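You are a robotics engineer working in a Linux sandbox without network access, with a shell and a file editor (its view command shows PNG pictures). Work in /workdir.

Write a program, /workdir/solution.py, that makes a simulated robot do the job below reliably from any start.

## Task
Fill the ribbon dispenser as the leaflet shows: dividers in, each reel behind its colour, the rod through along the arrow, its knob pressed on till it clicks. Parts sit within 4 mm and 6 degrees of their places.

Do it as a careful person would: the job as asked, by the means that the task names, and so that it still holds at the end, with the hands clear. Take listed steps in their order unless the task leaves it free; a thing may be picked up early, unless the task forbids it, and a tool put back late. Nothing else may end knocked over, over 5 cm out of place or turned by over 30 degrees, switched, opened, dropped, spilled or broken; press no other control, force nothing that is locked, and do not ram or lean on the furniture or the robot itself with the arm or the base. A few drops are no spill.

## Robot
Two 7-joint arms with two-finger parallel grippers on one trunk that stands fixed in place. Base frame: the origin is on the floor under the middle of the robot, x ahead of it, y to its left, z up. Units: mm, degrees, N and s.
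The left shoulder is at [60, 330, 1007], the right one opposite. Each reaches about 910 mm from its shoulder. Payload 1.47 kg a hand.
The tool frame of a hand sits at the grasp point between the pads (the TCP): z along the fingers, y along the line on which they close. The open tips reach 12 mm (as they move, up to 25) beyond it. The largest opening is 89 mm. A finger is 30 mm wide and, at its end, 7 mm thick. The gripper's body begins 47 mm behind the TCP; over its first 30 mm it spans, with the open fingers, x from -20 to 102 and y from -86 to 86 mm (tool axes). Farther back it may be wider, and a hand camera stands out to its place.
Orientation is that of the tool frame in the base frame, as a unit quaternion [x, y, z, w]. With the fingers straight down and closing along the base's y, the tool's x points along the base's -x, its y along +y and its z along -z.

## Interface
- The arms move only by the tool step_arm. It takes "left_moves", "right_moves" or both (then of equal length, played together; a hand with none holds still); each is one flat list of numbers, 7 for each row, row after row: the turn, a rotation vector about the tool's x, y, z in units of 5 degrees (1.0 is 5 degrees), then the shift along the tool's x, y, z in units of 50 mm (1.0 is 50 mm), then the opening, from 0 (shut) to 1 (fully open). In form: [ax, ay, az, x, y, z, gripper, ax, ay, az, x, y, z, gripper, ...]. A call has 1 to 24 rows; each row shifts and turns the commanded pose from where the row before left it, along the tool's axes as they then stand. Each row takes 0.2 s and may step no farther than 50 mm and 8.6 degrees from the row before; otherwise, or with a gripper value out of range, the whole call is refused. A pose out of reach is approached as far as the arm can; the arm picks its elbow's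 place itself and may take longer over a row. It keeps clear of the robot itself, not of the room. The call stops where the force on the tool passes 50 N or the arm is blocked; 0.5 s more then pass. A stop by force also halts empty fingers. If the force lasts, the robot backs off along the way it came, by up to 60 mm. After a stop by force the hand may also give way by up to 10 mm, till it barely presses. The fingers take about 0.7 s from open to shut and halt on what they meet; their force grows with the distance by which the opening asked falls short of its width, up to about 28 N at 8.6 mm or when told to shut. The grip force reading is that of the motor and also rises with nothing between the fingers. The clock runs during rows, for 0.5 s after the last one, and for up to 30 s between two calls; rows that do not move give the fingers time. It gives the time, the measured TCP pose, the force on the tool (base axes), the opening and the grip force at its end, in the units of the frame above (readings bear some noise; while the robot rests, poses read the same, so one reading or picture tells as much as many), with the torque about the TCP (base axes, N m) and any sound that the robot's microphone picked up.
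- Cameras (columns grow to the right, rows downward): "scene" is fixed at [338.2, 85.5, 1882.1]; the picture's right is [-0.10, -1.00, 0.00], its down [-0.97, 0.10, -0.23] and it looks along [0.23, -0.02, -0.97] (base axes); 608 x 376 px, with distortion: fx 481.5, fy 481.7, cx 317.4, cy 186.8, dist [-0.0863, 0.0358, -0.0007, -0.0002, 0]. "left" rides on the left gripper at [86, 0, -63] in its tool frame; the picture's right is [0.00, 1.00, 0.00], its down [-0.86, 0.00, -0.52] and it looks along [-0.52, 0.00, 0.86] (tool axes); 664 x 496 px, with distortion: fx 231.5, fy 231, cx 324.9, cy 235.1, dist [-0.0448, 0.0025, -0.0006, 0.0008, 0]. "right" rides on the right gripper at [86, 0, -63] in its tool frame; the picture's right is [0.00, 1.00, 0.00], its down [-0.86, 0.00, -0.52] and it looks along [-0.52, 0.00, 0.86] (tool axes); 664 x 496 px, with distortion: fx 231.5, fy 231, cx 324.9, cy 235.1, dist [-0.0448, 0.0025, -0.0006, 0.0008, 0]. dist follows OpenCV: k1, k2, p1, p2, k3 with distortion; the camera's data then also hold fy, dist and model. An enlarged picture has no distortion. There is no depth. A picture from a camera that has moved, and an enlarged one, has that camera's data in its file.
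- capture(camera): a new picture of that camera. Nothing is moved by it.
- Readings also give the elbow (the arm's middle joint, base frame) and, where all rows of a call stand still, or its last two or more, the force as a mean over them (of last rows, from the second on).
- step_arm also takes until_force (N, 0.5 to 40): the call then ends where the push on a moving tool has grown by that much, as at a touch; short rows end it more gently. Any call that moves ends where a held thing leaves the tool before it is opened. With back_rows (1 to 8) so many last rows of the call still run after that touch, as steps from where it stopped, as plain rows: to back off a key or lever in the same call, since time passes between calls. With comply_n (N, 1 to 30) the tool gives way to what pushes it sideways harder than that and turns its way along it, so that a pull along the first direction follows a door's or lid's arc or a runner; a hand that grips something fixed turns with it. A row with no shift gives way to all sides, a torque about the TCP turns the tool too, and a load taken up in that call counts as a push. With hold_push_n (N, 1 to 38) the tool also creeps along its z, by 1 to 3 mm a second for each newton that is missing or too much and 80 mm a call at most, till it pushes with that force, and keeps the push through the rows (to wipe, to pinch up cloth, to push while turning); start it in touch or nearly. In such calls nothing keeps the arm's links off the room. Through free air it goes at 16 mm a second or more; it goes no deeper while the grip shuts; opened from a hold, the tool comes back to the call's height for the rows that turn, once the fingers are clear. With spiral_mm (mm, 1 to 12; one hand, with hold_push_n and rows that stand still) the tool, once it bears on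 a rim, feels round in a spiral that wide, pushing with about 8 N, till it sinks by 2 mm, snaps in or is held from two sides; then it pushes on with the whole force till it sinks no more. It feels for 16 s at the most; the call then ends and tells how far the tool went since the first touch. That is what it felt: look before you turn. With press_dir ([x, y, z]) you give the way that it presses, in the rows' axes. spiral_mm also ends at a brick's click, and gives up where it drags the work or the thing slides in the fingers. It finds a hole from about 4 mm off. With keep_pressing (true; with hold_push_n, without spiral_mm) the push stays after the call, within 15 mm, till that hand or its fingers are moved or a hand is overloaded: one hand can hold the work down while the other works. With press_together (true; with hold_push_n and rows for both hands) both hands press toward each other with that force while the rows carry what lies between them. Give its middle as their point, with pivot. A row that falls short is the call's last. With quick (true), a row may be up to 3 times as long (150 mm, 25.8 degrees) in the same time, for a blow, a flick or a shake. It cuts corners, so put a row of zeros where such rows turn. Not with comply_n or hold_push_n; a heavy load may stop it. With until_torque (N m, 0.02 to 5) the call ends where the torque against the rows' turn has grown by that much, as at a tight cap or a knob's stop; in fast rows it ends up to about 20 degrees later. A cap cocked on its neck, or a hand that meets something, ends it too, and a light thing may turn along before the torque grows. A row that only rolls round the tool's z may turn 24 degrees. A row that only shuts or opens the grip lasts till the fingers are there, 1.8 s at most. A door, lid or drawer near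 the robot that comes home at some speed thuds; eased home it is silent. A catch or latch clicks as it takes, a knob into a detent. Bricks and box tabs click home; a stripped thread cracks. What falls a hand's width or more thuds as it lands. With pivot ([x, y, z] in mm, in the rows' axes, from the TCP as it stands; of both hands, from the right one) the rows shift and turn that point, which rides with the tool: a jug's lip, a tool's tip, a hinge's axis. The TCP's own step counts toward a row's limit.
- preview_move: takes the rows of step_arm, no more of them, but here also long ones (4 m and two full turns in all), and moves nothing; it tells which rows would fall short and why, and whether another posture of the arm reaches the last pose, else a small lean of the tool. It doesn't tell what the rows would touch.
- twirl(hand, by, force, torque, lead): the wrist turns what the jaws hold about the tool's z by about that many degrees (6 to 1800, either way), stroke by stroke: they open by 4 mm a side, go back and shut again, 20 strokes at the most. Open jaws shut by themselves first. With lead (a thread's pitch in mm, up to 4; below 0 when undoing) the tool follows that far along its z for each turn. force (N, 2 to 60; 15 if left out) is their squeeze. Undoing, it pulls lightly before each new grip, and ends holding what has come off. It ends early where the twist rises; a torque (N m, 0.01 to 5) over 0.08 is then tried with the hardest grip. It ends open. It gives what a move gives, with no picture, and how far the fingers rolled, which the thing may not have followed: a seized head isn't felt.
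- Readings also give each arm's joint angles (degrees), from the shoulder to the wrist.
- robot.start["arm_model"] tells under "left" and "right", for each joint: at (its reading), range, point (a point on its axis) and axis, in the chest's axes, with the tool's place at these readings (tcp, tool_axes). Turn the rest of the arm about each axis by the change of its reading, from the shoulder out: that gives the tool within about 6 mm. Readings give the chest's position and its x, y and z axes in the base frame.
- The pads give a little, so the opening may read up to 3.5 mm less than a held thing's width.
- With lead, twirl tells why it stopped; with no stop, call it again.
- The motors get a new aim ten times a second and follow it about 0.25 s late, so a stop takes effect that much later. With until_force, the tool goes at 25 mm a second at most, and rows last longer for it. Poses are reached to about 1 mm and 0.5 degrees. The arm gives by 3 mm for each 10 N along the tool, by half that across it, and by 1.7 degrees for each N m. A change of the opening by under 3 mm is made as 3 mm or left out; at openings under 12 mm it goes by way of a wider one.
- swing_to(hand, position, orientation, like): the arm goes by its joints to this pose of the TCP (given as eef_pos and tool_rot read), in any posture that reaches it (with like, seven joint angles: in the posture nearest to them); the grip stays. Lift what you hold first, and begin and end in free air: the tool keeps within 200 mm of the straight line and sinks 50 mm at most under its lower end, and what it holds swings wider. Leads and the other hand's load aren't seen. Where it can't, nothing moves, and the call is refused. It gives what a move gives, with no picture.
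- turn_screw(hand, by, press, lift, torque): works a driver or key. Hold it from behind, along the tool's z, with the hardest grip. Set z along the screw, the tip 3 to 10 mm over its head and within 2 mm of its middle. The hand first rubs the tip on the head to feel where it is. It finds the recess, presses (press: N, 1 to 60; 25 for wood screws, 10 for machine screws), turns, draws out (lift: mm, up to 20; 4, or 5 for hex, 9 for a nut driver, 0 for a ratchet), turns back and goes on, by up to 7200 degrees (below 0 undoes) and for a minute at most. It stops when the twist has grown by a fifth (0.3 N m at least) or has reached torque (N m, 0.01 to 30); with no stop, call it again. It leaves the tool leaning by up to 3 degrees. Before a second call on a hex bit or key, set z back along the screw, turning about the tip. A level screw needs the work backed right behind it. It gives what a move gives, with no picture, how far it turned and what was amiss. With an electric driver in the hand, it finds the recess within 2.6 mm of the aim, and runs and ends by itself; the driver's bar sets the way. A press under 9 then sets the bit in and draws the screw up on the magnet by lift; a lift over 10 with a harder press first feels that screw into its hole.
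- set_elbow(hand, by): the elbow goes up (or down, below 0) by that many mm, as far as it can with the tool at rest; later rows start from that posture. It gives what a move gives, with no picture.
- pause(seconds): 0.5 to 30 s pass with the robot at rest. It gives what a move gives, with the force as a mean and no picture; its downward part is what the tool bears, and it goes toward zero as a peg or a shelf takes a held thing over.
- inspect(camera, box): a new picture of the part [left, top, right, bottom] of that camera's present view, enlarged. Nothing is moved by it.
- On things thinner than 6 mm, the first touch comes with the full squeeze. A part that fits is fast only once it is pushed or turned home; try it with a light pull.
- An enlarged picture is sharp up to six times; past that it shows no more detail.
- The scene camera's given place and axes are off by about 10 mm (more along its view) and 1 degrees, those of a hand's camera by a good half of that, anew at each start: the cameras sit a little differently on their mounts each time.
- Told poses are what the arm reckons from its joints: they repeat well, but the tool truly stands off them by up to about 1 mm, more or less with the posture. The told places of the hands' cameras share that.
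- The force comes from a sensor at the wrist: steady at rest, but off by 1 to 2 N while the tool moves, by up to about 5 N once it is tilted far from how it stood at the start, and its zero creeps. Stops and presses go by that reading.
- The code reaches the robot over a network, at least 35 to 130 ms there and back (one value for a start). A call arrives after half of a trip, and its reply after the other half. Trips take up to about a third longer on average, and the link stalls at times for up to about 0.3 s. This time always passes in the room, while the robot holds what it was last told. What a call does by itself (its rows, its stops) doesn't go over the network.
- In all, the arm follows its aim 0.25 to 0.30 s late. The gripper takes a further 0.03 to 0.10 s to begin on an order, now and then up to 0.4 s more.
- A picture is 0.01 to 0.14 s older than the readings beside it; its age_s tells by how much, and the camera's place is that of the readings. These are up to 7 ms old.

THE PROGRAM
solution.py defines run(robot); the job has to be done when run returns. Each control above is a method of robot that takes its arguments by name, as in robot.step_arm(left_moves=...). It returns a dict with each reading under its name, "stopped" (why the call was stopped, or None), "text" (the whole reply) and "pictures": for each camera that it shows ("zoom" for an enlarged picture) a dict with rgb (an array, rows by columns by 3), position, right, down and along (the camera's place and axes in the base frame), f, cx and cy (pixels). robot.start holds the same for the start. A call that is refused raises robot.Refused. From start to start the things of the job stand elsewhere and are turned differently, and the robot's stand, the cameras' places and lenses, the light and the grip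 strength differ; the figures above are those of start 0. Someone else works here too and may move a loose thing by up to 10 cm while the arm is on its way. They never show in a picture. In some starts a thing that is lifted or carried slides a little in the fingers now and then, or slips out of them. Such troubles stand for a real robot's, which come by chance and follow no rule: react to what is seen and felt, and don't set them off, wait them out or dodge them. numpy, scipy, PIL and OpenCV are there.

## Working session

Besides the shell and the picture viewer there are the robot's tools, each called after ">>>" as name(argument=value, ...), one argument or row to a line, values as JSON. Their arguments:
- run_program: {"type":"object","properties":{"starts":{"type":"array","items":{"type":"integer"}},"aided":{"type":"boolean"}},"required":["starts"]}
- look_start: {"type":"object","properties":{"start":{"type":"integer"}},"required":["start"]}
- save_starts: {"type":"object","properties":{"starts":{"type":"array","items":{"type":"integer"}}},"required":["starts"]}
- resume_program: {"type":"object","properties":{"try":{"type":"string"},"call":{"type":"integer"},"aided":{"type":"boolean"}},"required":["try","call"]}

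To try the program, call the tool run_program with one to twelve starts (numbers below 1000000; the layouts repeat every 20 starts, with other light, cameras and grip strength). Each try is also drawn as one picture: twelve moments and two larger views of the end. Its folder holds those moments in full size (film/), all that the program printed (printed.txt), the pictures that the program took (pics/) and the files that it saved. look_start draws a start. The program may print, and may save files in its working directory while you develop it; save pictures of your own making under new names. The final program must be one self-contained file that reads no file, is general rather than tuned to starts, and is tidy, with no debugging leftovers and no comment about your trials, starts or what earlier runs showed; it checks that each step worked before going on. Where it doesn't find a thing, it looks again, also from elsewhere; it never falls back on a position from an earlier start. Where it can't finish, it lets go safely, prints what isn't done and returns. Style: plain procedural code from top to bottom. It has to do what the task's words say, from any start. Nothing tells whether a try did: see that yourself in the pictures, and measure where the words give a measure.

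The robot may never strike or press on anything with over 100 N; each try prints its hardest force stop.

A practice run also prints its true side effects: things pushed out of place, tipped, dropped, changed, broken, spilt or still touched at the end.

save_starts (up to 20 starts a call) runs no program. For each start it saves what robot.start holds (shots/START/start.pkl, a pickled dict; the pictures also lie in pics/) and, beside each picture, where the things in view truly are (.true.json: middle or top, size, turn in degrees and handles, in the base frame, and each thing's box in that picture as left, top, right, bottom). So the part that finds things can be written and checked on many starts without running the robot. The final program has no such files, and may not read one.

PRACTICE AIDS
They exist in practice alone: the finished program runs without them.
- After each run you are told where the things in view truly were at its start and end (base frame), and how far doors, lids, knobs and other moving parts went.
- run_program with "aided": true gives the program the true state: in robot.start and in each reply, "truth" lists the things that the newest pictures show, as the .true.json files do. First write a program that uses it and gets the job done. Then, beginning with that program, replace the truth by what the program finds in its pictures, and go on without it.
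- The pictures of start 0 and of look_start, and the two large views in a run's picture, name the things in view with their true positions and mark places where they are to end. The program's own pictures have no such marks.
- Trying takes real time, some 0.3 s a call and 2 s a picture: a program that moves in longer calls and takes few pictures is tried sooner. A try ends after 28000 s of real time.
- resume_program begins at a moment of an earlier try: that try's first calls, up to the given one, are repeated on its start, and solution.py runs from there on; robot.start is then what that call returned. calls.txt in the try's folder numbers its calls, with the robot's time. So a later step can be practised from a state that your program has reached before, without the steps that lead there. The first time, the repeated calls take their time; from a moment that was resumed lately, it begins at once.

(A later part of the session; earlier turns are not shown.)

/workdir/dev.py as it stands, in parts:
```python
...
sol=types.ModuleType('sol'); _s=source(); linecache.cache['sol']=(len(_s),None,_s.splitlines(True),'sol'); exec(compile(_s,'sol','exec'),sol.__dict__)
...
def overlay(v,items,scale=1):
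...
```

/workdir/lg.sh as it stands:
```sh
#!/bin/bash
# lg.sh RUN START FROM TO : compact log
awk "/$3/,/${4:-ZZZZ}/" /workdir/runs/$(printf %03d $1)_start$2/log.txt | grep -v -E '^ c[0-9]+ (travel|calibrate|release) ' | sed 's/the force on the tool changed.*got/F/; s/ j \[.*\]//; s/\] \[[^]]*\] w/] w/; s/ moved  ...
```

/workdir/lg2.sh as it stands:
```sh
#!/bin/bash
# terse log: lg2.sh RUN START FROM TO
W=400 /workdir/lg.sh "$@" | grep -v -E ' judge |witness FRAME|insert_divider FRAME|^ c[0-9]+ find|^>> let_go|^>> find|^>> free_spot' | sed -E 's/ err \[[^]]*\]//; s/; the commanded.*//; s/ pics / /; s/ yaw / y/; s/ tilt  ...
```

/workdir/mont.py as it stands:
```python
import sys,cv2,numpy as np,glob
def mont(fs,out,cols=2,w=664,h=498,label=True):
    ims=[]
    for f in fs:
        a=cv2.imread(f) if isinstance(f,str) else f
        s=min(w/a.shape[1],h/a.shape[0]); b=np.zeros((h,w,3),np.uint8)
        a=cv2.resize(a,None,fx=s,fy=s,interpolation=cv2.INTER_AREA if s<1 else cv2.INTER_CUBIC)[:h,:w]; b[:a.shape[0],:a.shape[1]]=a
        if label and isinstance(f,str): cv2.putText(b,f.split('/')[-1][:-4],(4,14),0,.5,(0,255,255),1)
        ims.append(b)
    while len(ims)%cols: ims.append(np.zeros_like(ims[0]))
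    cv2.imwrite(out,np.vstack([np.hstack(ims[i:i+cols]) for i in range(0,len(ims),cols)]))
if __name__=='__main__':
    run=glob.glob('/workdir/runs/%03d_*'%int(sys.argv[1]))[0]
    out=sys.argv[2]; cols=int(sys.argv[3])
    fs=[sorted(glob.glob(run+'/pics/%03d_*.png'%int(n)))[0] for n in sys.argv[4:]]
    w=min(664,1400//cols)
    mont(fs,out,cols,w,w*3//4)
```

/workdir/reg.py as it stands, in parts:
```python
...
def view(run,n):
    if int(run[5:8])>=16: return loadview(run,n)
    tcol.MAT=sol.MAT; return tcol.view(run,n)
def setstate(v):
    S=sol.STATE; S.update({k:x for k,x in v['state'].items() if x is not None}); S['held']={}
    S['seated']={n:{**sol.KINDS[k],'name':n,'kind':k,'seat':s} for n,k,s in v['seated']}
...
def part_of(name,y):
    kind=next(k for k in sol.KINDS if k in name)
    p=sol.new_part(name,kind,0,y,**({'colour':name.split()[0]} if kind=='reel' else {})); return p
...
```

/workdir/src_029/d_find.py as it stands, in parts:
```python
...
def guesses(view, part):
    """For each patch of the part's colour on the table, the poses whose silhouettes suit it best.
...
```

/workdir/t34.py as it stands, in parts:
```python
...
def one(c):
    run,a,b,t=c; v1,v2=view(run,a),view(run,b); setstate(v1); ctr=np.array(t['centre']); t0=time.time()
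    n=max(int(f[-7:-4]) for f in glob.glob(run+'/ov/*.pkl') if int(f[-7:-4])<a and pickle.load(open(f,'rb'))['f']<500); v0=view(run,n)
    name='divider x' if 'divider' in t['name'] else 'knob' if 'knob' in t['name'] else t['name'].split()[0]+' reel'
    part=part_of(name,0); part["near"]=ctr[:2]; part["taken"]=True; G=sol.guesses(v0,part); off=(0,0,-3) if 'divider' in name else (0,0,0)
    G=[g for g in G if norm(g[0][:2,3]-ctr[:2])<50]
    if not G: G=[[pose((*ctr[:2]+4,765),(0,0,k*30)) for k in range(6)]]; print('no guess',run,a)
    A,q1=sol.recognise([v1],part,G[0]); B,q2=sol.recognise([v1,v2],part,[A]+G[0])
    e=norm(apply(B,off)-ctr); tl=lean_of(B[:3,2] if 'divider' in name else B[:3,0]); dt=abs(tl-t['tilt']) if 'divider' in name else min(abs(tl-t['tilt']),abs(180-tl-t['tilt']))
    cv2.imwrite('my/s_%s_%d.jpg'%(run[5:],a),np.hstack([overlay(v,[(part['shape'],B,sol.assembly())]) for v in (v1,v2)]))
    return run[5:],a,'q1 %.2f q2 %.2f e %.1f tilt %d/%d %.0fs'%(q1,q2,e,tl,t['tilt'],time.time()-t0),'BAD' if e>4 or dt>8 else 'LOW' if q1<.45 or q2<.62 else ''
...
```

>>> run_program(
  starts=[120,122,136,137,138,139],
  aided=true,
)

```text
start 120: the program ran to its end; ended at 554 s after 318 calls; force stops 0; side effects: none; picture: runs/030_start120/film.png
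truly, at the start (base frame, mm): dispenser frame middle [581.0, -10.0, 768.0], turned 153.0 degrees; ribbon divider middle [687.0, 426.0, 768.0], turned -90.0 degrees; ribbon divider middle [687.0, 378.0, 768.0], turned -90.0 degrees; ribbon divider middle [687.0, 330.0, 768.0], turned -90.0 degrees; ribbon divider middle [687.0, 282.0, 768.0], turned -90.0 degrees; ribbon divider middle [687.0, 234.0, 768.0], turned -90.0 degrees; blue satin reel middle [670.0, -260.0, 771.0], turned -180.0 degrees; yellow satin reel middle [560.0, -335.0, 771.0], turned -180.0 degrees; red satin reel middle [560.0, -185.0, 771.0], turned -180.0 degrees; green satin reel middle [670.0, -185.0, 771.0], turned -180.0 degrees; purple satin reel middle [670.0, -335.0, 771.0], turned -180.0 degrees; orange satin reel middle [560.0, -260.0, 771.0], turned -180.0 degrees; ribbon rod middle [594.0, 330.0, 763.0], turned 0.0 degrees; rod end knob middle [535.0, 290.0, 762.0], turned -82.0 degrees; pink parts tray middle [635.0, 330.0, 752.0], turned -90.0 degrees
truly, at the end (base frame, mm): dispenser frame middle [540.0, 29.0, 768.0], turned -90.0 degrees; ribbon divider middle [540.0, 105.0, 773.0], turned -90.0 degrees; ribbon divider middle [540.0, 67.0, 773.0], turned -90.0 degrees; ribbon divider middle [539.0, -9.0, 773.0], turned -90.0 degrees; ribbon divider middle [539.0, 29.0, 773.0], turned -90.0 degrees; ribbon divider middle [539.0, -48.0, 773.0], turned -90.0 degrees; blue satin reel middle [670.0, -260.0, 771.0], turned -180.0 degrees; yellow satin reel middle [560.0, -335.0, 771.0], turned -180.0 degrees; red satin reel middle [560.0, -185.0, 771.0], turned -180.0 degrees; green satin reel middle [670.0, -185.0, 771.0], turned -180.0 degrees; purple satin reel middle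 [670.0, -335.0, 771.0], turned -180.0 degrees; orange satin reel middle [560.0, -260.0, 771.0], turned -180.0 degrees; ribbon rod middle [594.0, 330.0, 763.0], turned 0.0 degrees; rod end knob middle [535.0, 290.0, 762.0], turned -85.0 degrees; pink parts tray middle [635.0, 330.0, 752.0], turned -90.0 degrees; white reel tray middle [630.0, -260.0, 746.0], turned -90.0 degrees
(injected drop: divider)
Trouble: the divider 1 slipped out.
(injected drop: divider)
Trouble: the divider 1 slipped out.
(dev stop)

start 122: the program ran to its end; ended at 1672 s after 964 calls; force stops 1, the hardest at 50 N; side effects: none; picture: runs/030_start122/film.png
truly, at the start (base frame, mm): dispenser frame middle [521.0, 53.0, 768.0], turned -1.0 degrees; ribbon divider middle [587.0, 426.0, 768.0], turned -90.0 degrees; ribbon divider middle [587.0, 378.0, 768.0], turned -90.0 degrees; ribbon divider middle [587.0, 330.0, 768.0], turned -90.0 degrees; ribbon divider middle [587.0, 282.0, 768.0], turned -90.0 degrees; ribbon divider middle [587.0, 234.0, 768.0], turned -90.0 degrees; blue satin reel middle [557.0, -259.0, 771.0], turned -180.0 degrees; yellow satin reel middle [447.0, -335.0, 771.0], turned -180.0 degrees; red satin reel middle [447.0, -185.0, 771.0], turned -180.0 degrees; green satin reel middle [557.0, -184.0, 771.0], turned -180.0 degrees; purple satin reel middle [557.0, -334.0, 771.0], turned -180.0 degrees; orange satin reel middle [447.0, -260.0, 771.0], turned -180.0 degrees; ribbon rod middle [494.0, 330.0, 763.0], turned 0.0 degrees; rod end knob middle [435.0, 290.0, 762.0], turned -82.0 degrees; pink parts tray middle [535.0, 330.0, 752.0], turned -90.0 degrees; white reel tray middle [517.0, -260.0, 746.0], turned -90.0 degrees
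truly, at the end (base frame, mm): dispenser frame middle [534.0, 11.0, 768.0], turned -91.0 degrees; ribbon divider middle [535.0, 11.0, 773.0], turned -91.0 degrees; ribbon divider middle [535.0, 49.0, 773.0], turned -91.0 degrees; ribbon divider middle [533.0, -26.0, 773.0], turned -91.0 degrees; ribbon divider middle [420.0, -51.0, 763.0], turned -91.0 degrees; ribbon divider middle [538.0, -52.0, 761.0], turned -1.0 degrees; blue satin reel middle [557.0, -259.0, 771.0], turned -180.0 degrees; yellow satin reel middle [447.0, -335.0, 771.0], turned -180.0 degrees; red satin reel middle [447.0, -185.0, 771.0], turned -180.0 degrees; green satin reel middle [557.0, -184.0, 771.0], turned -180.0 degrees; purple satin reel middle [557.0, -334.0, 771.0], turned -180.0 degrees; orange satin reel middle [447.0, -260.0, 771.0], turned -180.0 degrees; ribbon rod middle [494.0, 330.0, 763.0], turned 0.0 degrees; rod end knob middle [435.0, 290.0, 762.0], turned -85.0 degrees; pink parts tray middle [535.0, 330.0, 752.0], turned -90.0 degrees; white reel tray middle [517.0, -260.0, 746.0], turned -90.0 degrees
(injected drop: divider)
(injected drop: divider)
Trouble: the divider 2 slipped out.
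Trouble: the divider 5 slipped out.
Trouble: the fingers met something beside the divider 1.
Trouble: the divider 1 does not go into its slot.
Trouble: the divider 1 does not go into its slot.
Trouble: the fingers did not shut on the divider 1.
Trouble: the divider 1 slipped out.
Trouble: the divider 1 does not go into its slot.
Trouble: the fingers met something beside the divider 1.
Stopped: the divider 1 does not go into its place. Not done: divider 1, divider 5, blue reel, yellow reel, red reel, green reel, purple reel, orange reel, rod, knob.

start 136: the program ran to its end; ended at 519 s after 306 calls; force stops 0; side effects: none; picture: runs/030_start136/film.png
truly, at the start (base frame, mm): dispenser frame middle [691.0, -50.0, 768.0], turned 150.0 degrees; ribbon divider middle [737.0, 326.0, 768.0], turned -90.0 degrees; ribbon divider middle [737.0, 278.0, 768.0], turned -90.0 degrees; ribbon divider middle [737.0, 230.0, 768.0], turned -90.0 degrees; ribbon divider middle [737.0, 182.0, 768.0], turned -90.0 degrees; ribbon divider middle [737.0, 134.0, 768.0], turned -90.0 degrees; blue satin reel middle [706.0, -353.0, 771.0], turned -180.0 degrees; yellow satin reel middle [597.0, -429.0, 771.0], turned -180.0 degrees; red satin reel middle [596.0, -279.0, 771.0], turned -180.0 degrees; green satin reel middle [706.0, -278.0, 771.0], turned -180.0 degrees; purple satin reel middle [707.0, -428.0, 771.0], turned -180.0 degrees; orange satin reel middle [596.0, -354.0, 771.0], turned -180.0 degrees; ribbon rod middle [644.0, 230.0, 763.0], turned 0.0 degrees; rod end knob middle [585.0, 190.0, 762.0], turned -82.0 degrees; white reel tray middle [666.0, -353.0, 746.0], turned -90.0 degrees
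truly, at the end (base frame, mm): dispenser frame middle [590.0, -70.0, 768.0], turned -90.0 degrees; ribbon divider middle [590.0, -70.0, 773.0], turned -90.0 degrees; ribbon divider middle [590.0, 6.0, 773.0], turned -89.0 degrees; ribbon divider middle [590.0, -32.0, 773.0], turned -90.0 degrees; ribbon divider middle [590.0, -146.0, 773.0], turned -90.0 degrees; ribbon divider middle [590.0, -108.0, 773.0], turned -90.0 degrees; blue satin reel middle [706.0, -353.0, 771.0], turned -180.0 degrees; yellow satin reel middle [597.0, -429.0, 771.0], turned -180.0 degrees; red satin reel middle [596.0, -279.0, 771.0], turned -180.0 degrees; green satin reel middle [706.0, -278.0, 771.0], turned -180.0 degrees; purple satin reel middle [707.0, -428.0, 771.0], turned -180.0 degrees; orange satin reel middle [596.0, -354.0, 771.0], turned -180.0 degrees; ribbon rod middle [644.0, 230.0, 763.0], turned 0.0 degrees; rod end knob middle [585.0, 190.0, 762.0], turned -82.0 degrees; pink parts tray middle [685.0, 230.0, 752.0], turned -90.0 degrees; white reel tray middle [666.0, -353.0, 746.0], turned -90.0 degrees
Trouble: swing_to was refused: it found no way there; nothing moved.
(injected drop: divider)
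(injected drop: divider)
Trouble: the divider 2 slipped out.
(dev stop)

start 137: the program ran to its end; ended at 1866 s after 1098 calls; force stops 0; side effects: none; picture: runs/030_start137/film.png
truly, at the start (base frame, mm): dispenser frame middle [640.0, -93.0, 768.0], turned 14.0 degrees; ribbon divider middle [687.0, 276.0, 768.0], turned -90.0 degrees; ribbon divider middle [687.0, 228.0, 768.0], turned -90.0 degrees; ribbon divider middle [687.0, 180.0, 768.0], turned -90.0 degrees; ribbon divider middle [687.0, 132.0, 768.0], turned -90.0 degrees; ribbon divider middle [687.0, 84.0, 768.0], turned -90.0 degrees; blue satin reel middle [679.0, -396.0, 771.0], turned 177.0 degrees; yellow satin reel middle [565.0, -466.0, 771.0], turned 177.0 degrees; red satin reel middle [573.0, -316.0, 771.0], turned 177.0 degrees; green satin reel middle [683.0, -321.0, 771.0], turned 177.0 degrees; purple satin reel middle [675.0, -471.0, 771.0], turned 177.0 degrees; orange satin reel middle [569.0, -391.0, 771.0], turned 177.0 degrees; ribbon rod middle [594.0, 180.0, 763.0], turned 0.0 degrees; rod end knob middle [535.0, 140.0, 762.0], turned -82.0 degrees; white reel tray middle [639.0, -394.0, 746.0], turned -93.0 degrees; ribbon dispenser leaflet middle [896.0, -106.0, 873.0], turned -90.0 degrees
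truly, at the end (base frame, mm): dispenser frame middle [539.0, -117.0, 768.0], turned -90.0 degrees; ribbon divider middle [539.0, -79.0, 773.0], turned -90.0 degrees; ribbon divider middle [661.0, 379.0, 763.0], turned -20.0 degrees; ribbon divider middle [539.0, -117.0, 773.0], turned -90.0 degrees; ribbon divider middle [539.0, -193.0, 773.0], turned -90.0 degrees; ribbon divider middle [539.0, -155.0, 773.0], turned -90.0 degrees; blue satin reel middle [679.0, -396.0, 771.0], turned 177.0 degrees; yellow satin reel middle [565.0, -466.0, 771.0], turned 177.0 degrees; red satin reel middle [573.0, -316.0, 771.0], turned 177.0 degrees; green satin reel middle [683.0, -321.0, 771.0], turned 177.0 degrees; purple satin reel middle [675.0, -471.0, 771.0], turned 177.0 degrees; orange satin reel middle [569.0, -391.0, 771.0], turned 177.0 degrees; ribbon rod middle [594.0, 180.0, 763.0], turned 0.0 degrees; rod end knob middle [535.0, 140.0, 762.0], turned -85.0 degrees; white reel tray middle [639.0, -394.0, 746.0], turned -93.0 degrees; pink parts tray middle [635.0, 180.0, 752.0], turned -90.0 degrees
(injected drop: divider)
(injected drop: divider)
Trouble: the divider 4 slipped out.
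Trouble: the divider 5 is not to be found.
Trouble: the divider 5 is not to be found.
Trouble: the divider 5 is not to be found.
Trouble: the divider 5 is not to be found.
Trouble: the divider 5 is not where it was.
Trouble: the divider 5 is not to be found.
Trouble: the divider 5 is not to be found.
Trouble: the divider 5 is not to be found.
Stopped: the divider 5 does not go into its place. Not done: divider 5, blue reel, yellow reel, red reel, green reel, purple reel, orange reel, rod, knob.

start 138: the program ran to its end; ended at 1069 s after 580 calls; force stops 0; side effects: none; picture: runs/030_start138/film.png
truly, at the start (base frame, mm): dispenser frame middle [464.0, 58.0, 768.0], turned 29.0 degrees; ribbon divider middle [537.0, 476.0, 768.0], turned -90.0 degrees; ribbon divider middle [537.0, 428.0, 768.0], turned -90.0 degrees; ribbon divider middle [537.0, 380.0, 768.0], turned -90.0 degrees; ribbon divider middle [537.0, 332.0, 768.0], turned -90.0 degrees; ribbon divider middle [537.0, 284.0, 768.0], turned -90.0 degrees; blue satin reel middle [523.0, -198.0, 771.0], turned -179.0 degrees; yellow satin reel middle [414.0, -275.0, 771.0], turned -179.0 degrees; red satin reel middle [412.0, -125.0, 771.0], turned -179.0 degrees; green satin reel middle [522.0, -123.0, 771.0], turned -179.0 degrees; purple satin reel middle [524.0, -273.0, 771.0], turned -179.0 degrees; orange satin reel middle [413.0, -200.0, 771.0], turned -179.0 degrees; ribbon rod middle [444.0, 380.0, 763.0], turned 0.0 degrees; rod end knob middle [385.0, 340.0, 762.0], turned -82.0 degrees; white reel tray middle [483.0, -199.0, 746.0], turned -89.0 degrees; pink parts tray middle [485.0, 380.0, 752.0], turned -90.0 degrees
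truly, at the end (base frame, mm): dispenser frame middle [497.0, 75.0, 768.0], turned -90.0 degrees; ribbon divider middle [493.0, 123.0, 752.0], turned -179.0 degrees; ribbon divider middle [373.0, 124.0, 763.0], turned -90.0 degrees; ribbon divider middle [497.0, 37.0, 773.0], turned -90.0 degrees; ribbon divider middle [497.0, -1.0, 773.0], turned -90.0 degrees; ribbon divider middle [497.0, 74.0, 773.0], turned -90.0 degrees; blue satin reel middle [523.0, -198.0, 771.0], turned -179.0 degrees; yellow satin reel middle [414.0, -275.0, 771.0], turned -179.0 degrees; red satin reel middle [412.0, -125.0, 771.0], turned -179.0 degrees; green satin reel middle [522.0, -123.0, 771.0], turned -179.0 degrees; purple satin reel middle [524.0, -273.0, 771.0], turned -179.0 degrees; orange satin reel middle [413.0, -200.0, 771.0], turned -179.0 degrees; ribbon rod middle [444.0, 381.0, 763.0], turned 0.0 degrees; rod end knob middle [385.0, 341.0, 762.0], turned -85.0 degrees; pink parts tray middle [485.0, 381.0, 752.0], turned -90.0 degrees; yellow t-shirt middle [650.0, -479.0, 780.0], its own corners (two of the hem, then the upper outer ends) [[637.0, -510.0, 751.0], [647.0, -452.0, 747.0], [621.0, -394.0, 746.0], [704.0, -530.0, 746.0]], the middle of its top edge [654.0, -437.0, 791.0], 17% lying open
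(injected drop: divider)
Trouble: the divider 4 slipped out.
(injected drop: divider)
Trouble: the divider 4 slipped out.
Trouble: the divider 4 does not go into its slot.
Trouble: something heavy came up with the divider 4.
Trouble: the frame is not where it was.
Trouble: the fingers met something beside the divider 4.
Trouble: the fingers met something beside the divider 4.
Trouble: the fingers met something beside the divider 4.
Trouble: the fingers met something beside the divider 4.
Stopped: the divider 4 does not go into its place. Not done: divider 4, divider 5, blue reel, yellow reel, red reel, green reel, purple reel, orange reel, rod, knob.

start 139: the program ran to its end; ended at 2204 s after 1204 calls; force stops 0; side effects: none; picture: runs/030_start139/film.png
truly, at the start (base frame, mm): dispenser frame middle [518.0, 16.0, 768.0], turned 34.0 degrees; ribbon divider middle [587.0, 426.0, 768.0], turned -90.0 degrees; ribbon divider middle [587.0, 378.0, 768.0], turned -90.0 degrees; ribbon divider middle [587.0, 330.0, 768.0], turned -90.0 degrees; ribbon divider middle [587.0, 282.0, 768.0], turned -90.0 degrees; ribbon divider middle [587.0, 234.0, 768.0], turned -90.0 degrees; blue satin reel middle [570.0, -260.0, 771.0], turned -180.0 degrees; yellow satin reel middle [460.0, -335.0, 771.0], turned -180.0 degrees; red satin reel middle [460.0, -185.0, 771.0], turned -180.0 degrees; green satin reel middle [570.0, -185.0, 771.0], turned -180.0 degrees; purple satin reel middle [570.0, -335.0, 771.0], turned -180.0 degrees; orange satin reel middle [460.0, -260.0, 771.0], turned -180.0 degrees; ribbon rod middle [494.0, 330.0, 763.0], turned 0.0 degrees; rod end knob middle [435.0, 290.0, 762.0], turned -82.0 degrees; white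 reel tray middle [530.0, -260.0, 746.0], turned -90.0 degrees; pink parts tray middle [535.0, 330.0, 752.0], turned -90.0 degrees
truly, at the end (base frame, mm): dispenser frame middle [548.0, 8.0, 768.0], turned -92.0 degrees; ribbon divider middle [550.0, 46.0, 773.0], turned -92.0 degrees; ribbon divider middle [549.0, 8.0, 773.0], turned -92.0 degrees; ribbon divider middle [547.0, -30.0, 773.0], turned -92.0 degrees; ribbon divider middle [545.0, -68.0, 773.0], turned 88.0 degrees; ribbon divider middle [437.0, 12.0, 763.0], turned -92.0 degrees; blue satin reel middle [570.0, -260.0, 771.0], turned -180.0 degrees; yellow satin reel middle [460.0, -335.0, 771.0], turned -180.0 degrees; red satin reel middle [460.0, -185.0, 771.0], turned -180.0 degrees; green satin reel middle [570.0, -185.0, 771.0], turned -180.0 degrees; purple satin reel middle [570.0, -335.0, 771.0], turned -180.0 degrees; orange satin reel middle [460.0, -260.0, 771.0], turned -180.0 degrees; ribbon rod middle [494.0, 331.0, 763.0], turned 0.0 degrees; rod end knob middle [435.0, 291.0, 762.0], turned -85.0 degrees; pink parts tray middle [535.0, 331.0, 752.0], turned -90.0 degrees; white reel tray middle [530.0, -260.0, 746.0], turned -90.0 degrees
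Trouble: the frame slipped out.
(injected drop: divider)
Trouble: the divider 2 slipped out.
(injected drop: divider)
Trouble: the divider 3 slipped out.
Trouble: the fingers did not shut on the divider 3.
Trouble: the divider 5 is not where it was.
Trouble: the divider 5 is not where it was.
Trouble: the divider 5 is not where it was.
Trouble: the divider 5 is not where it was.
Trouble: the divider 5 is not where it was.
Trouble: the divider 1 is not where it was.
Trouble: the divider 1 is not where it was.
Trouble: the divider 1 does not go into its slot.
Trouble: the divider 5 is not where it was.
Trouble: the divider 5 is not where it was.
Trouble: the divider 5 is not where it was.
Stopped: the divider 5 does not go into its place. Not done: divider 5, blue reel, yellow reel, red reel, green reel, purple reel, orange reel, rod, knob.
```

```bash
cd /workdir; rm -f inject.json; W=140 ./lg2.sh 30 137 'INJECT' | grep -v -E ' (carry|insert_divider|put_down|take) l:|^ ! call|regard' | head -70
```

```text
INJECT divider carry 207
INJECT divider carry 209
PRINT Trouble: the divider 4 slipped out.
>> check left
 TRUE 216 divider [542, -69, 777] -90 158 was [ 539. -117. 773.]
<< check 3 0.89/0.2 0.68/0.3 0.93/0.3 0.18/2.1
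>> insert_divider divider 4
 fit49 recognise DIV [220] q0.82 [543.5 -69.1 773.5|-158.1 0 -89.6] vs [ 0.4 -0.1 -0.7] y-90 t158
 fit50 recognise DIV [220, 222] q0.82 [542.5 -69 773.3|-158.1 0.1 -89.6] vs [-0.6 -0.1 -0.9] y-90 t158
<< find [542.5 -69 773.3|-158.1 0.1 -89.6]
>> nudge
 c227 nudge r: [540. -70. 826.9] h1 w 0 F [0, 0.2, -0.1] STOP
 c228 nudge r: [539.6 -49. 821.8] h1 w 0 F [0.3, 0.9, 1.2] STOP
 c229 nudge r: [540.3 -49.2 890.8] h1 w 0 F [0.2, 0.1, 0] 
 TRUE 233 divider [544, -57, 768] -119 90 was [542. -69. 777.]
 fit52 recognise DIV [239] q0.86 [546 -57.6 777.8|98 89.9 19.8] vs [1.4 2.3 9.8] y-119 t90
 fit53 recognise DIV [239, 241] q0.81 [543.7 -60 767.3|-64.9 89.7 -143.8] vs [-0.9 -0. -0.7] y-119 t90
<< find [543.7 -60 767.3|-64.9 89.7 -143.8]
<< free_spot [644 -36 742.8|169 90 0]
>> take left divider 4
 fit54 review DIV [244] q0.79 [544.2 -60 767.1|-64.6 89.7 -143.5] vs [-0.4 -0. -0.9] y-119 t90
>> put_down left
 TRUE 252 divider [647, -36, 834] 145 90 was [542. -69. 777.]
 TRUE 260 divider [647, -35, 742] 10 90 was [647. -36. 834.]
 fit56 recognise DIV [261] q1.10 [644.1 -35.8 741.4|75.3 89.8 -94.3] vs [ 0.1 -0.3 -0.6] y10 t90
 fit57 recognise DIV [261, 263] q0.90 [644.1 -35.8 741.3|78.5 89.8 -91] vs [ 0.1 -0.3 -0.7] y10 t90
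<< find [644.1 -35.8 741.3|78.5 89.8 -91]
<< free_spot [564 412 766.8|0 0 130.5]
>> take left divider 4
 fit58 review DIV [266] q1.00 [644.1 -35.8 740.7|72.9 89.8 -96.6] vs [ 0.1 -0.3 -1.3] y10 t90
>> put_down left
 TRUE 281 divider [564, 412, 855] -50 0 was [687. 276. 768.]
 TRUE 289 divider [578, 397, 742] -50 90 was [564. 412. 855.]
 fit60 recognise DIV [290] q1.10 [580.1 394.2 742.6|-89.3 89.8 -139] vs [ 0.1 -0.5 0.6] y-50 t90
 fit61 recognise DIV [290, 292] q0.87 [580.1 394.2 743.2|-12.8 88.9 -62.4] vs [ 0.2 -0.5 1.2] y-50 t90
<< find [580.1 394.2 743.2|-12.8 88.9 -62.4]
<< free_spot None
<< free_spot [660 380 766.8|0 0 -19.6]
>> take left divider 4
 fit62 review DIV [295] q1.00 [579.9 393.6 741.6|-12.9 88.9 -62.4] vs [-0. -1.2 -0.4] y-50 t90
>> put_down left
 TRUE 303 divider [660, 379, 852] -20 1 was [564. 412. 855.]
 TRUE 311 divider [661, 379, 763] -20 0 was [578. 397. 742.]
 fit64 recognise DIV [312] q0.98 [687.3 276.8 770.8|0 0.1 90.1] vs [ 0.3 0.8 -0.2] y-90 t0
 fit65 recognise DIV [312, 314] q0.95 [686.6 276.1 769.3|-0.5 0.2 89.6] vs [-0.4 0.1 -1.7] y-90 t0
<< find [686.6 276.1 769.3|-0.5 0.2 89.6]
>> take left divider 4
 fit66 review DIV [317] q0.91 [686.9 276.2 769.7|0.5 -0.2 -90.3] vs [-0.1 0.2 -1.3] y-90 t0
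 TRUE 324 divider [539, -80, 855] -90 1 was [ 540. -118. 857.]
 TRUE 329 divider [538, -79, 801] -90 1 was [542. -69. 777.]
>> check left
 TRUE 343 divider [539, -79, 773] -90 0 was [542. -69. 777.]
<< check 4 0.90/0.2 0.91/3 0.93/0.3 0.93/0.3
>> insert_divider divider 5
 fit74 recognise DIV [347] q0.35 [527 140.5 771.1|78.7 5 -85.3] vs [ -9.1 219.8 -2.5] y-90 t0
 fit75 recognise DIV [348] q0.32 [602.6 241.7 779.5|0 0 3] vs [ -58.4 -137.3 13.5] y-20 t0
 fit76 recognise DIV [349] q0.48 [610.1 311.4 770.7|-88.3 31.1 -75.1] vs [-53.8 -68.3 7.6] y-20 t0
 fit77 recognise DIV [349, 351] q0.34 [598.3 280.2 775.5|0 0 170.1] vs [-62.6 -98.8 9.5] y-20 t0
 fit78 recognise DIV [358] q0.58 [540 147.1 788.2|-74.2 28.5 6.8] vs [ 1. 223.1 14.5] y-90 t0
 fit79 recognise DIV [358, 360] q0.36 [539 148.1 784|-74.1 28.4 7.1] vs [ -0. 224.2 10.3] y-90 t0
 fit80 recognise DIV [364] q0.49 [546.6 -96.4 816.7|-54.3 12.1 93.5] vs [ 10.1 -17.6 41.9] y-90 t0
 fit81 recognise DIV [364, 366] q0.41 [539.6 -87.9 843.3|22 18.3 0.4] vs [-0.3 -7.8 67.7] y-90 t0
 fit82 recognise DIV [373] q0.55 [541.6 141.7 784.7|53.7 25.8 -17.1] vs [ 2.5 223.2 10.1] y-90 t0
 fit83 recognise DIV [373, 375] q0.30 [545 143.7 787.5|58.8 34.7 -7.6] vs [ 5.4 225.3 13.3] y-90 t0
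 fit84 recognise DIV [379] q0.56 [595.8 292 781.9|79.2 21 -2.3] vs [-65.3 -84.1 18.4] y-20 t0
 fit85 recognise DIV [379, 381] q0.36 [596.1 294 792.9|78.7 19.9 -4.1] vs [-64.9 -82. 29.4] y-20 t0
 fit86 recognise DIV [390] q0.51 [530.9 123.7 773.4|-49.7 64.4 -39.1] vs [-10.9 202. -0.4] y-90 t0
 fit87 recognise DIV [390, 392] q0.37 [531.8 121.8 761.4|0 0 1.5] vs [ -7.2 200.8 -14.6] y-90 t0
 fit88 recognise DIV [396] q0.48 [544.4 -133.5 782.1|-110.7 29.8 -97.4] vs [ 2.5 -16.7 10. ] y-90 t0
 fit89 recognise DIV [396, 398] q0.39 [555.7 -131.5 814|-108 27.6 -90.9] vs [ 13.8 -14.8 41.9] y-90 t0
```

```bash
cd /workdir && grep -m3 "('front'" runs/030_start137/log.txt; cat > t51.py <<'E'
from reg import *
run=sys.argv[1]; lo,hi=int(sys.argv[2]),int(sys.argv[3]); ims=[]
for f in sorted(glob.glob(run+'/ov/*.pkl'),key=lambda f:int(f.split('/')[-1][:-4])):
    n=int(f.split('/')[-1][:-4])
    if lo<=n<=hi:
        v=view(run,n)
        if v['f']<500:
            setstate(v); part=part_of('divider x',v['camera'][1,3]-70); part['taken']=True
            G=sol.guesses(v,part); print(n,v['hand'],v['camera'][:3,3].round(),[g[0][:3,3].round().tolist() for g in G])
            a=overlay(v,[(part['shape'],g[0]) for g in G[:4]]); cv2.putText(a,str(n),(5,20),0,.7,(0,255,255),2); ims.append(a)
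mont(ims[:6],'my/a1.png',3,464,348)
E
python3 t51.py runs/030_start137 311 395
```

```text
<< [('front', 437), ('back', 788), ('wall', 532)]
<< [('front', 441), ('back', 800), ('wall', 532)]
311 left [ 626.  399. 1111.] [[690.0, 279.0, 764.0], [599.0, 296.0, 773.0], [541.0, 151.0, 768.0]]
324 left [596. -81. 964.] [[536.0, -135.0, 764.0], [544.0, -142.0, 759.0], [552.0, -176.0, 773.0], [469.0, -91.0, 759.0], [478.0, -80.0, 759.0]]
329 left [597. -80. 909.] [[542.0, -134.0, 770.0], [541.0, -135.0, 770.0], [530.0, -89.0, 746.0], [530.0, -250.0, 773.0]]
331 right [ 536. -249.  935.] [[565.0, -33.0, 770.0], [510.0, -54.0, 770.0], [679.0, 63.0, 759.0]]
343 left [ 537.    3. 1024.] [[539.0, -81.0, 770.0], [538.0, -137.0, 768.0], [536.0, -137.0, 768.0]]
346 left [ 625.  209. 1111.] [[537.0, 144.0, 775.0], [596.0, 240.0, 775.0], [592.0, 294.0, 773.0]]
354 left [ 625.  210. 1111.] [[535.0, 141.0, 773.0], [592.0, 293.0, 773.0]]
357 left [ 625.   39. 1111.] [[537.0, -135.0, 773.0], [526.0, 135.0, 775.0]]
363 left [ 625.   39. 1112.] [[538.0, -135.0, 773.0], [519.0, -43.0, 768.0], [526.0, 134.0, 775.0]]
369 left [ 625.   39. 1111.] [[539.0, -135.0, 773.0], [515.0, -41.0, 763.0], [527.0, 134.0, 775.0]]
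372 left [ 625.  380. 1112.] [[598.0, 293.0, 773.0], [539.0, 151.0, 773.0]]
378 left [ 625.  380. 1111.] [[600.0, 293.0, 773.0], [540.0, 152.0, 773.0]]
384 left [ 625.  380. 1112.] [[599.0, 294.0, 773.0], [539.0, 152.0, 773.0]]
389 right [ 628. -125. 1093.] [[539.0, -175.0, 768.0], [539.0, -141.0, 759.0], [538.0, 129.0, 768.0]]
395 right [ 628. -126. 1094.] [[539.0, -175.0, 768.0], [539.0, -140.0, 759.0], [540.0, 137.0, 770.0]]
```

View /workdir/my/a1.png

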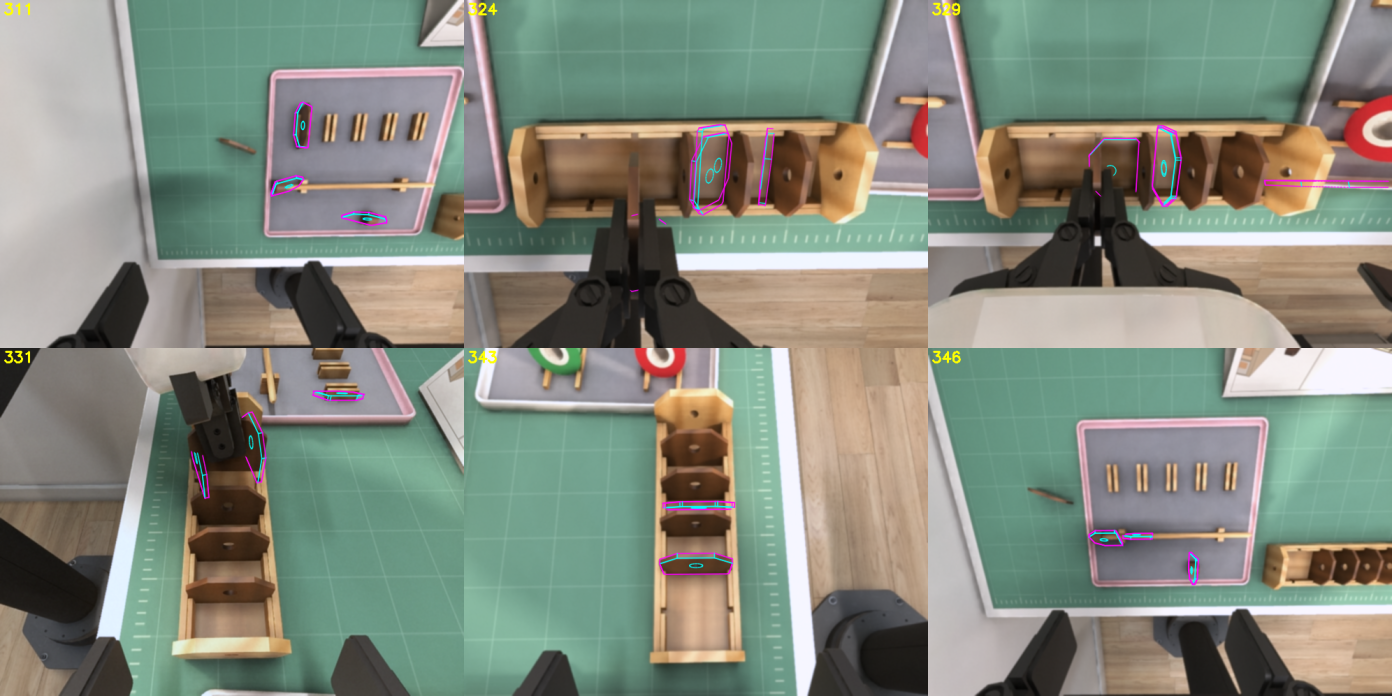

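```bash
cd /workdir && W=130 ./lg2.sh 30 138 'INJECT' | grep -v -E ' (carry|put_down) l:|^ ! call|regard|^<< find|^>> check' | head -90
```

```text
INJECT divider carry 225
PRINT Trouble: the divider 4 slipped out.
 TRUE 233 divider [494, 123, 773] -90 4 was [494. 84. 773.]
<< check 3 0.82/0.2 0.86/0.4 0.91/0.6 0.92/1.6
>> insert_divider divider 4
 fit54 recognise DIV [237] q0.84 [491.4 126.7 791.2|-0 0.2 88.9] vs [-2.6 3.7 15.2] y-90 t4
 fit55 recognise DIV [237, 239] q0.89 [494.6 122.5 775.7|0.6 1.7 90.4] vs [ 0.6 -0.5 -0.3] y-90 t4
>> take left divider 4
 fit56 review DIV [242] q0.60 [493.7 122.7 776|-0.6 -1.7 -89.5] vs [-0.4 -0.4 0. ] y-90 t4
 c243 take l: [487.2 123.6 832.8] h0 w 27.5 F [-0.1, 0.3, -0.7] 
 c244 take l: [488.5 123.2 792.2] h1 w 27.5 F [0.2, -0.1, -0.3] 
 c245 take l: [488.6 123.1 792.4] h1 w 4.1 F [0.3, 0.1, -0.1] 
INJECT divider carry 248
PRINT Trouble: the divider 4 slipped out.
 TRUE 256 divider [503, 122, 762] -179 81 was [494. 123. 773.]
<< check 3 0.84/0.4 0.87/0.4 0.92/1.4 0.26/4.8
>> insert_divider divider 4
 fit58 recognise DIV [260] q0.69 [504.9 124.7 763.7|-129.4 90 -77.4] vs [0.1 0.3 1.7] y-179 t81
 fit59 recognise DIV [260, 262] q0.59 [503.8 124.2 762.6|-60.7 71.9 -4.6] vs [-0.8 -0.3 0.1] y-179 t81
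 fit60 recognise DIV [266] q0.76 [492.6 19.6 786.3|0.2 -0.1 88.4] vs [-2.4 9.6 10.3] y-89 t0
 fit61 recognise DIV [266, 268] q0.47 [489 30.5 792.2|102.2 26.9 90.2] vs [ -8.9 -17.2 19.7] y-89 t0
 fit62 recognise DIV [272] q0.37 [489 -15.2 775.7|0 -0 90.3] vs [ -6. -25.2 -0.3] y-89 t0
 fit63 recognise DIV [273] q1.10 [538.4 427.7 771.4|-0.4 -0.2 89.5] vs [ 1.4 -1.2 0.4] y-90 t0
 fit64 recognise DIV [273, 275] q0.90 [537.9 428.2 771|0.6 -0.6 90.9] vs [ 0.9 -0.8 0. ] y-90 t0
>> take left divider 4
 fit65 review DIV [278] q0.80 [537.1 428.4 771.4|-0.6 0.6 -89.2] vs [ 0.1 -0.6 0.4] y-90 t0
 c279 take l: [531.3 427.4 828.7] h1 w 28.6 F [-0.1, -0.4, -0.6] 
 c280 take l: [531.4 427.6 787.9] h1 w 28.6 F [0.4, -0.1, -0.2] 
 c281 take l: [531.4 427.5 788.1] h1 w 4.1 F [0.2, -0.4, -0.5] 
 c289 insert_divider l: [487.8 121.5 820.5] h0 w 4.1 F [0.1, -0.5, -0.3] 
 TRUE 290 divider [494, 123, 801] -89 1 was [494. 123. 773.]
 c294 insert_divider l: [488.1 122.6 813.3] h0 w 4.1 F [0.3, 0.2, -0.5] 
 c295 insert_divider l: [487.7 122.2 813.2] h0 w 4.1 F [-0.5, 0.3, -0.4] STOP
 c296 insert_divider l: [488.3 122.1 813. ] h-0 w 4.1 F [0, 0.8, 1.2] 
 c297 insert_divider l: [487.9 121.8 812.9] h-0 w 4.1 F [-0.3, 0, 0.4] STOP
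 c298 insert_divider l: [488. 122.9 813.3] h0 w 4.1 F [0, 0.3, 0.1] 
 c299 insert_divider l: [488.4 122.8 813.2] h0 w 4.1 F [-0.1, 0, 0.8] STOP
 c300 insert_divider l: [487.4 122.9 820.3] h0 w 4.1 F [-0.2, 0.3, -0.5] 
 c305 insert_divider l: [487.8 122.3 813.2] h0 w 4.1 F [0.4, 0.2, -0.2] 
 c306 insert_divider l: [488.3 122.2 812.9] h0 w 4.1 F [-0.3, 0.3, 0.3] STOP
 c307 insert_divider l: [488.1 121.4 813.3] h0 w 4.1 F [-0.4, 0.6, 0.4] 
 c308 insert_divider l: [488.8 121.4 812.9] h0 w 4.1 F [-0.4, 0.2, 0.2] STOP
 c309 insert_divider l: [487.3 124.1 813.2] h-0 w 4.1 F [0.1, -0.4, 0.2] 
 c310 insert_divider l: [488.2 124.1 813. ] h0 w 4.1 F [-0.6, 0.1, 0.3] STOP
PRINT Trouble: the divider 4 does not go into its slot.
<< free_spot [372 124 766.2|0 0 -89.9]
>> put_down left
 TRUE 326 divider [373, 124, 763] -90 0 was [494. 123. 773.]
<< check 3 0.78/0.4 0.76/0.4 0.93/1.5 0.10/1.2
>> insert_divider divider 4
 fit78 recognise DIV [330] q0.72 [506.4 125.9 763.2|112.9 89.9 164.1] vs [ 0.6 -0.5 1.2] y-179 t81
 fit79 recognise DIV [330, 332] q0.59 [505.8 125.3 763.9|-53.7 73.2 1.2] vs [ 0.2 -1.2 1.4] y-179 t81
 fit80 recognise DIV [336] q0.78 [493.3 19 785.1|0.2 -0 88.6] vs [-2.7 9. 9.1] y-89 t0
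 fit81 recognise DIV [336, 338] q0.44 [494.4 14.8 781.5|0.3 0.1 84.3] vs [-1.6 4.8 5.5] y-89 t0
 fit82 recognise DIV [342] q0.50 [506.4 -8.5 790.5|30.7 25.2 85.4] vs [ 8.8 -19.5 15.2] y-89 t0
 fit83 recognise DIV [342, 344] q0.38 [498.7 -4.2 792.4|-0 0 82.8] vs [ 2.7 -14.2 16.4] y-89 t0
 fit84 recognise DIV [348] q0.54 [386.1 340.9 777.7|135.8 -29.5 41.7] vs [ 10.9 217.7 16.6] y-90 t0
 fit85 recognise DIV [348, 350] q0.39 [384.4 342.5 771.2|133.4 -32.2 45.8] vs [ 9.1 219.3 10. ] y-90 t0
 fit86 recognise DIV [357] q1.10 [508.9 134 738.5|77.3 90 132.9] vs [ 3.3 7.5 -23.5] y-179 t81
 fit87 recognise DIV [357, 359] q1.10 [508.9 134 738.5|77.8 89.9 133.5] vs [ 3.2 7.5 -23.5] y-179 t81
>> nudge
 c362 nudge l: [493.1 133.6 790.3] h0 w 0 F [-0.1, 0.4, -0.1] STOP
 c363 nudge l: [493.5 154.2 786. ] h0 w 0 F [-1.7, 1.5, 2.2] STOP
 c364 nudge l: [493.5 153.8 854.4] h0 w 0 F [-0.4, -0.2, -0.1] 
 TRUE 368 dispenser frame [497, 87, 768] -90 0 was [494. 83. 768.]
 TRUE 368 divider [505, 126, 762] -180 81 was [503. 122. 762.]
 TRUE 368 divider [497, 49, 773] -90 0 was [494. 46. 773.]
 TRUE 368 divider [497, 11, 773] -90 0 was [495. 7. 773.]
 fit89 recognise DIV [372] q0.75 [506.9 128.6 761.7|-176.4 89.9 -126.1] vs [ 0. 0.3 -0.3] y-180 t81
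 fit90 recognise DIV [372, 374] q0.63 [506.8 127.6 762.5|-56.2 73.2 -2] vs [ 0.1 -0.8 0.1] y-180 t81
<< free_spot [388 44 753.3|-56.2 73.2 -2]
>> take left divider 4
 fit91 review DIV [377] q0.57 [506.8 127.8 763.1|-53.9 73.5 0.2] vs [ 0.1 -0.6 0.6] y-180 t81
 fit92 review DIV [377, 372, 374] q0.60 [506.7 127.6 762.8|-54.6 73.4 -0.4] vs [ 0.1 -0.8 0.3] y-180 t81
 c378 take l: [515.5 145.1 815. ] h60 w 70.7 F [-0.2, 0.2, 0] 
 c379 take l: [515.9 145.5 776.1] h60 w 70.7 F [-0.3, 0.2, -0.2] 
 c380 take l: [516.1 145.3 776.6] h60 w 9.5 F [-1.3, 0.3, 0.6] 
 c382 lift l: [515.4 145.4 777.1] h60 w 9.5 F [-0.2, 0, -2.5] 
PRINT Trouble: something heavy came up with the divider 4.
 TRUE 391 dispenser frame [456, 107, 768] -119 0 was [497. 87. 768.]
 TRUE 391 divider [468, 138, 752] 152 90 was [494. 123. 773.]
 TRUE 391 divider [437, 73, 773] -119 0 was [494. 84. 773.]
 TRUE 391 divider [419, 40, 773] -119 0 was [437. 73. 773.]
 TRUE 391 divider [456, 108, 773] -119 0 was [468. 138. 752.]
 fit93 locate_frame:overview FRAME [391] q0.03 [498.5 85.1 776.7|-0 0.1 -89.6] vs [ 42.5 -21.9 0.7] y-119 t0
 fit94 locate_frame:overview FRAME [391] q0.08 [498.7 61.6 776.8|-0 0 -89.6] vs [ 42.7 -45.4 0.8] y-119 t0
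PRINT Trouble: the frame is not where it was.
 fit95 recognise FRAME [397] q1.09 [455.4 106.8 776.2|0.1 -0.2 60.2] vs [-0.6 -0.2 0.2] y-119 t0
 fit96 recognise FRAME [397, 399] q1.06 [455.5 106.5 775.6|0.5 -0.1 60.2] vs [-0.6 -0.4 -0.4] y-119 t0
>> move_frame
```

```bash
cd /workdir && W=130 ./lg2.sh 30 138 '>> move_frame' | grep -v -E ' (carry|put_down|move_frame) [lr]:|^ ! call|regard|^<< find|^>> check|^<< check|^>> insert' | tail -48; python3 -c "
from mont import mont
d='runs/030_start138/ov/'
mont([d+f for f in ['f059_260.jpg','f059_262.jpg','f087_357.jpg','f087_359.jpg','f092_377.jpg']]+[sorted(__import__('glob').glob(d+'f1[0-9][0-9]_*.jpg'))[-1]],'my/a1.png',3,464,348)"
```

```text
 fit117 recognise DIV [491] q0.76 [494.1 146 761|-68.6 89.5 -68.8] vs [-0.9 -5. 9. ] y-179 t90
 fit118 recognise DIV [491, 493] q0.81 [495.2 149.7 751.5|-86.6 89.7 -86.4] vs [ 0.2 -1.3 -0.5] y-179 t90
>> nudge
 c496 nudge l: [494.7 149.9 778.5] h0 w 0 F [-0.2, 0.1, 0.9] STOP
 c497 nudge l: [494.9 129.3 778.5] h0 w 0 F [0.6, 0.9, 2.7] 
 c498 nudge l: [494.9 129.8 847.5] h0 w 0 F [-0.2, 0.1, 0.3] 
 fit120 recognise DIV [506] q0.79 [492.9 132.1 759.6|68.2 89.7 68.7] vs [-2.1 2. 7.6] y-178 t90
 fit121 recognise DIV [506, 508] q0.72 [494.9 129.3 751.2|161.1 89.8 161.3] vs [-0.1 -0.7 -0.8] y-178 t90
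<< free_spot [372 12 766.2|0 0 60.1]
>> take left divider 4
 fit122 review DIV [511] q0.53 [494.4 129.1 752.2|162.1 89.8 162.2] vs [-0.6 -0.9 0.2] y-178 t90
 c512 take l: [496.6 129.6 813.6] h0 w 74.8 F [-1.1, -0.2, 1.5] 
 c513 take l: [496.9 129.1 806.3] h0 w 74.8 F [-1, -0.3, 2.1] STOP
PRINT Trouble: the fingers met something beside the divider 4.
 TRUE 521 divider [492, 127, 752] -179 90 was [492. 133. 752.]
 TRUE 521 divider [497, 42, 773] -90 0 was [494. 46. 773.]
 TRUE 521 divider [496, 79, 773] -90 5 was [494. 84. 773.]
 fit124 recognise DIV [525] q0.82 [493.9 130.2 764.4|39.4 89.8 39.4] vs [-1.1 3.2 12.4] y-179 t90
 fit125 recognise DIV [525, 527] q0.65 [495.6 126.3 751.4|115.8 89.8 115.8] vs [ 0.6 -0.7 -0.6] y-179 t90
<< free_spot None
<< free_spot [388 44 742.3|115.8 89.8 115.8]
>> take left divider 4
 fit126 review DIV [530] q0.81 [495.4 126.7 753.3|117.8 89.8 117.9] vs [ 0.4 -0.3 1.3] y-179 t90
 c531 take l: [506. 126.7 811.6] h0 w 74.8 F [-0.5, -0.2, 0.4] 
 c532 take l: [505.4 127.3 805.3] h0 w 74.8 F [-0.7, 0.2, 1.6] STOP
PRINT Trouble: the fingers met something beside the divider 4.
 TRUE 540 dispenser frame [496, 78, 768] -90 0 was [495. 83. 768.]
 TRUE 540 divider [497, 2, 773] -90 0 was [495. 7. 773.]
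 fit128 recognise DIV [544] q0.79 [494 128.1 759.3|-92.6 73.3 -92.5] vs [-1. 2.1 7.3] y-179 t90
 fit129 recognise DIV [544, 546] q0.75 [496 124.9 751|156.1 89.8 156.2] vs [ 1. -1.1 -1. ] y-179 t90
<< free_spot [388 44 742.3|156.1 89.8 156.2]
>> take left divider 4
 fit130 review DIV [549] q0.71 [495.5 124.6 752.3|156.2 89.8 156.3] vs [ 0.5 -1.4 0.4] y-179 t90
 c550 take l: [505.2 125.2 809.8] h180 w 74.8 F [-0.8, -0.1, 1] 
 c551 take l: [505.6 124.4 805.7] h180 w 74.8 F [-0.7, 0, 1.6] STOP
PRINT Trouble: the fingers met something beside the divider 4.
 TRUE 559 divider [493, 123, 752] -179 90 was [492. 127. 752.]
 TRUE 559 divider [497, 37, 773] -90 0 was [497. 42. 773.]
 fit132 recognise DIV [563] q0.82 [494.5 124.9 759.6|87 89.9 86.9] vs [-1.5 1.9 7.6] y-179 t90
 fit133 recognise DIV [563, 565] q0.63 [496.3 122.7 750.8|171.8 89.7 171.6] vs [ 0.3 -0.3 -1.2] y-179 t90
<< free_spot [388 44 742.3|171.8 89.7 171.6]
>> take left divider 4
 fit134 review DIV [568] q0.82 [494.8 122.4 752.3|172.8 89.7 172.6] vs [-1.2 -0.6 0.3] y-179 t90
 c569 take l: [483.3 138.9 812. ] h120 w 63.9 F [-0.9, -0.2, 0.7] 
 c570 take l: [484.4 139.1 786.3] h120 w 63.9 F [-0.8, -0.1, 1.6] STOP
PRINT Trouble: the fingers met something beside the divider 4.
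 TRUE 578 divider [497, 74, 773] -90 4 was [496. 79. 773.]
PRINT Stopped: the divider 4 does not go into its place. Not done: divider 4, divider 5, blue reel, yellow reel, red reel, green r
```

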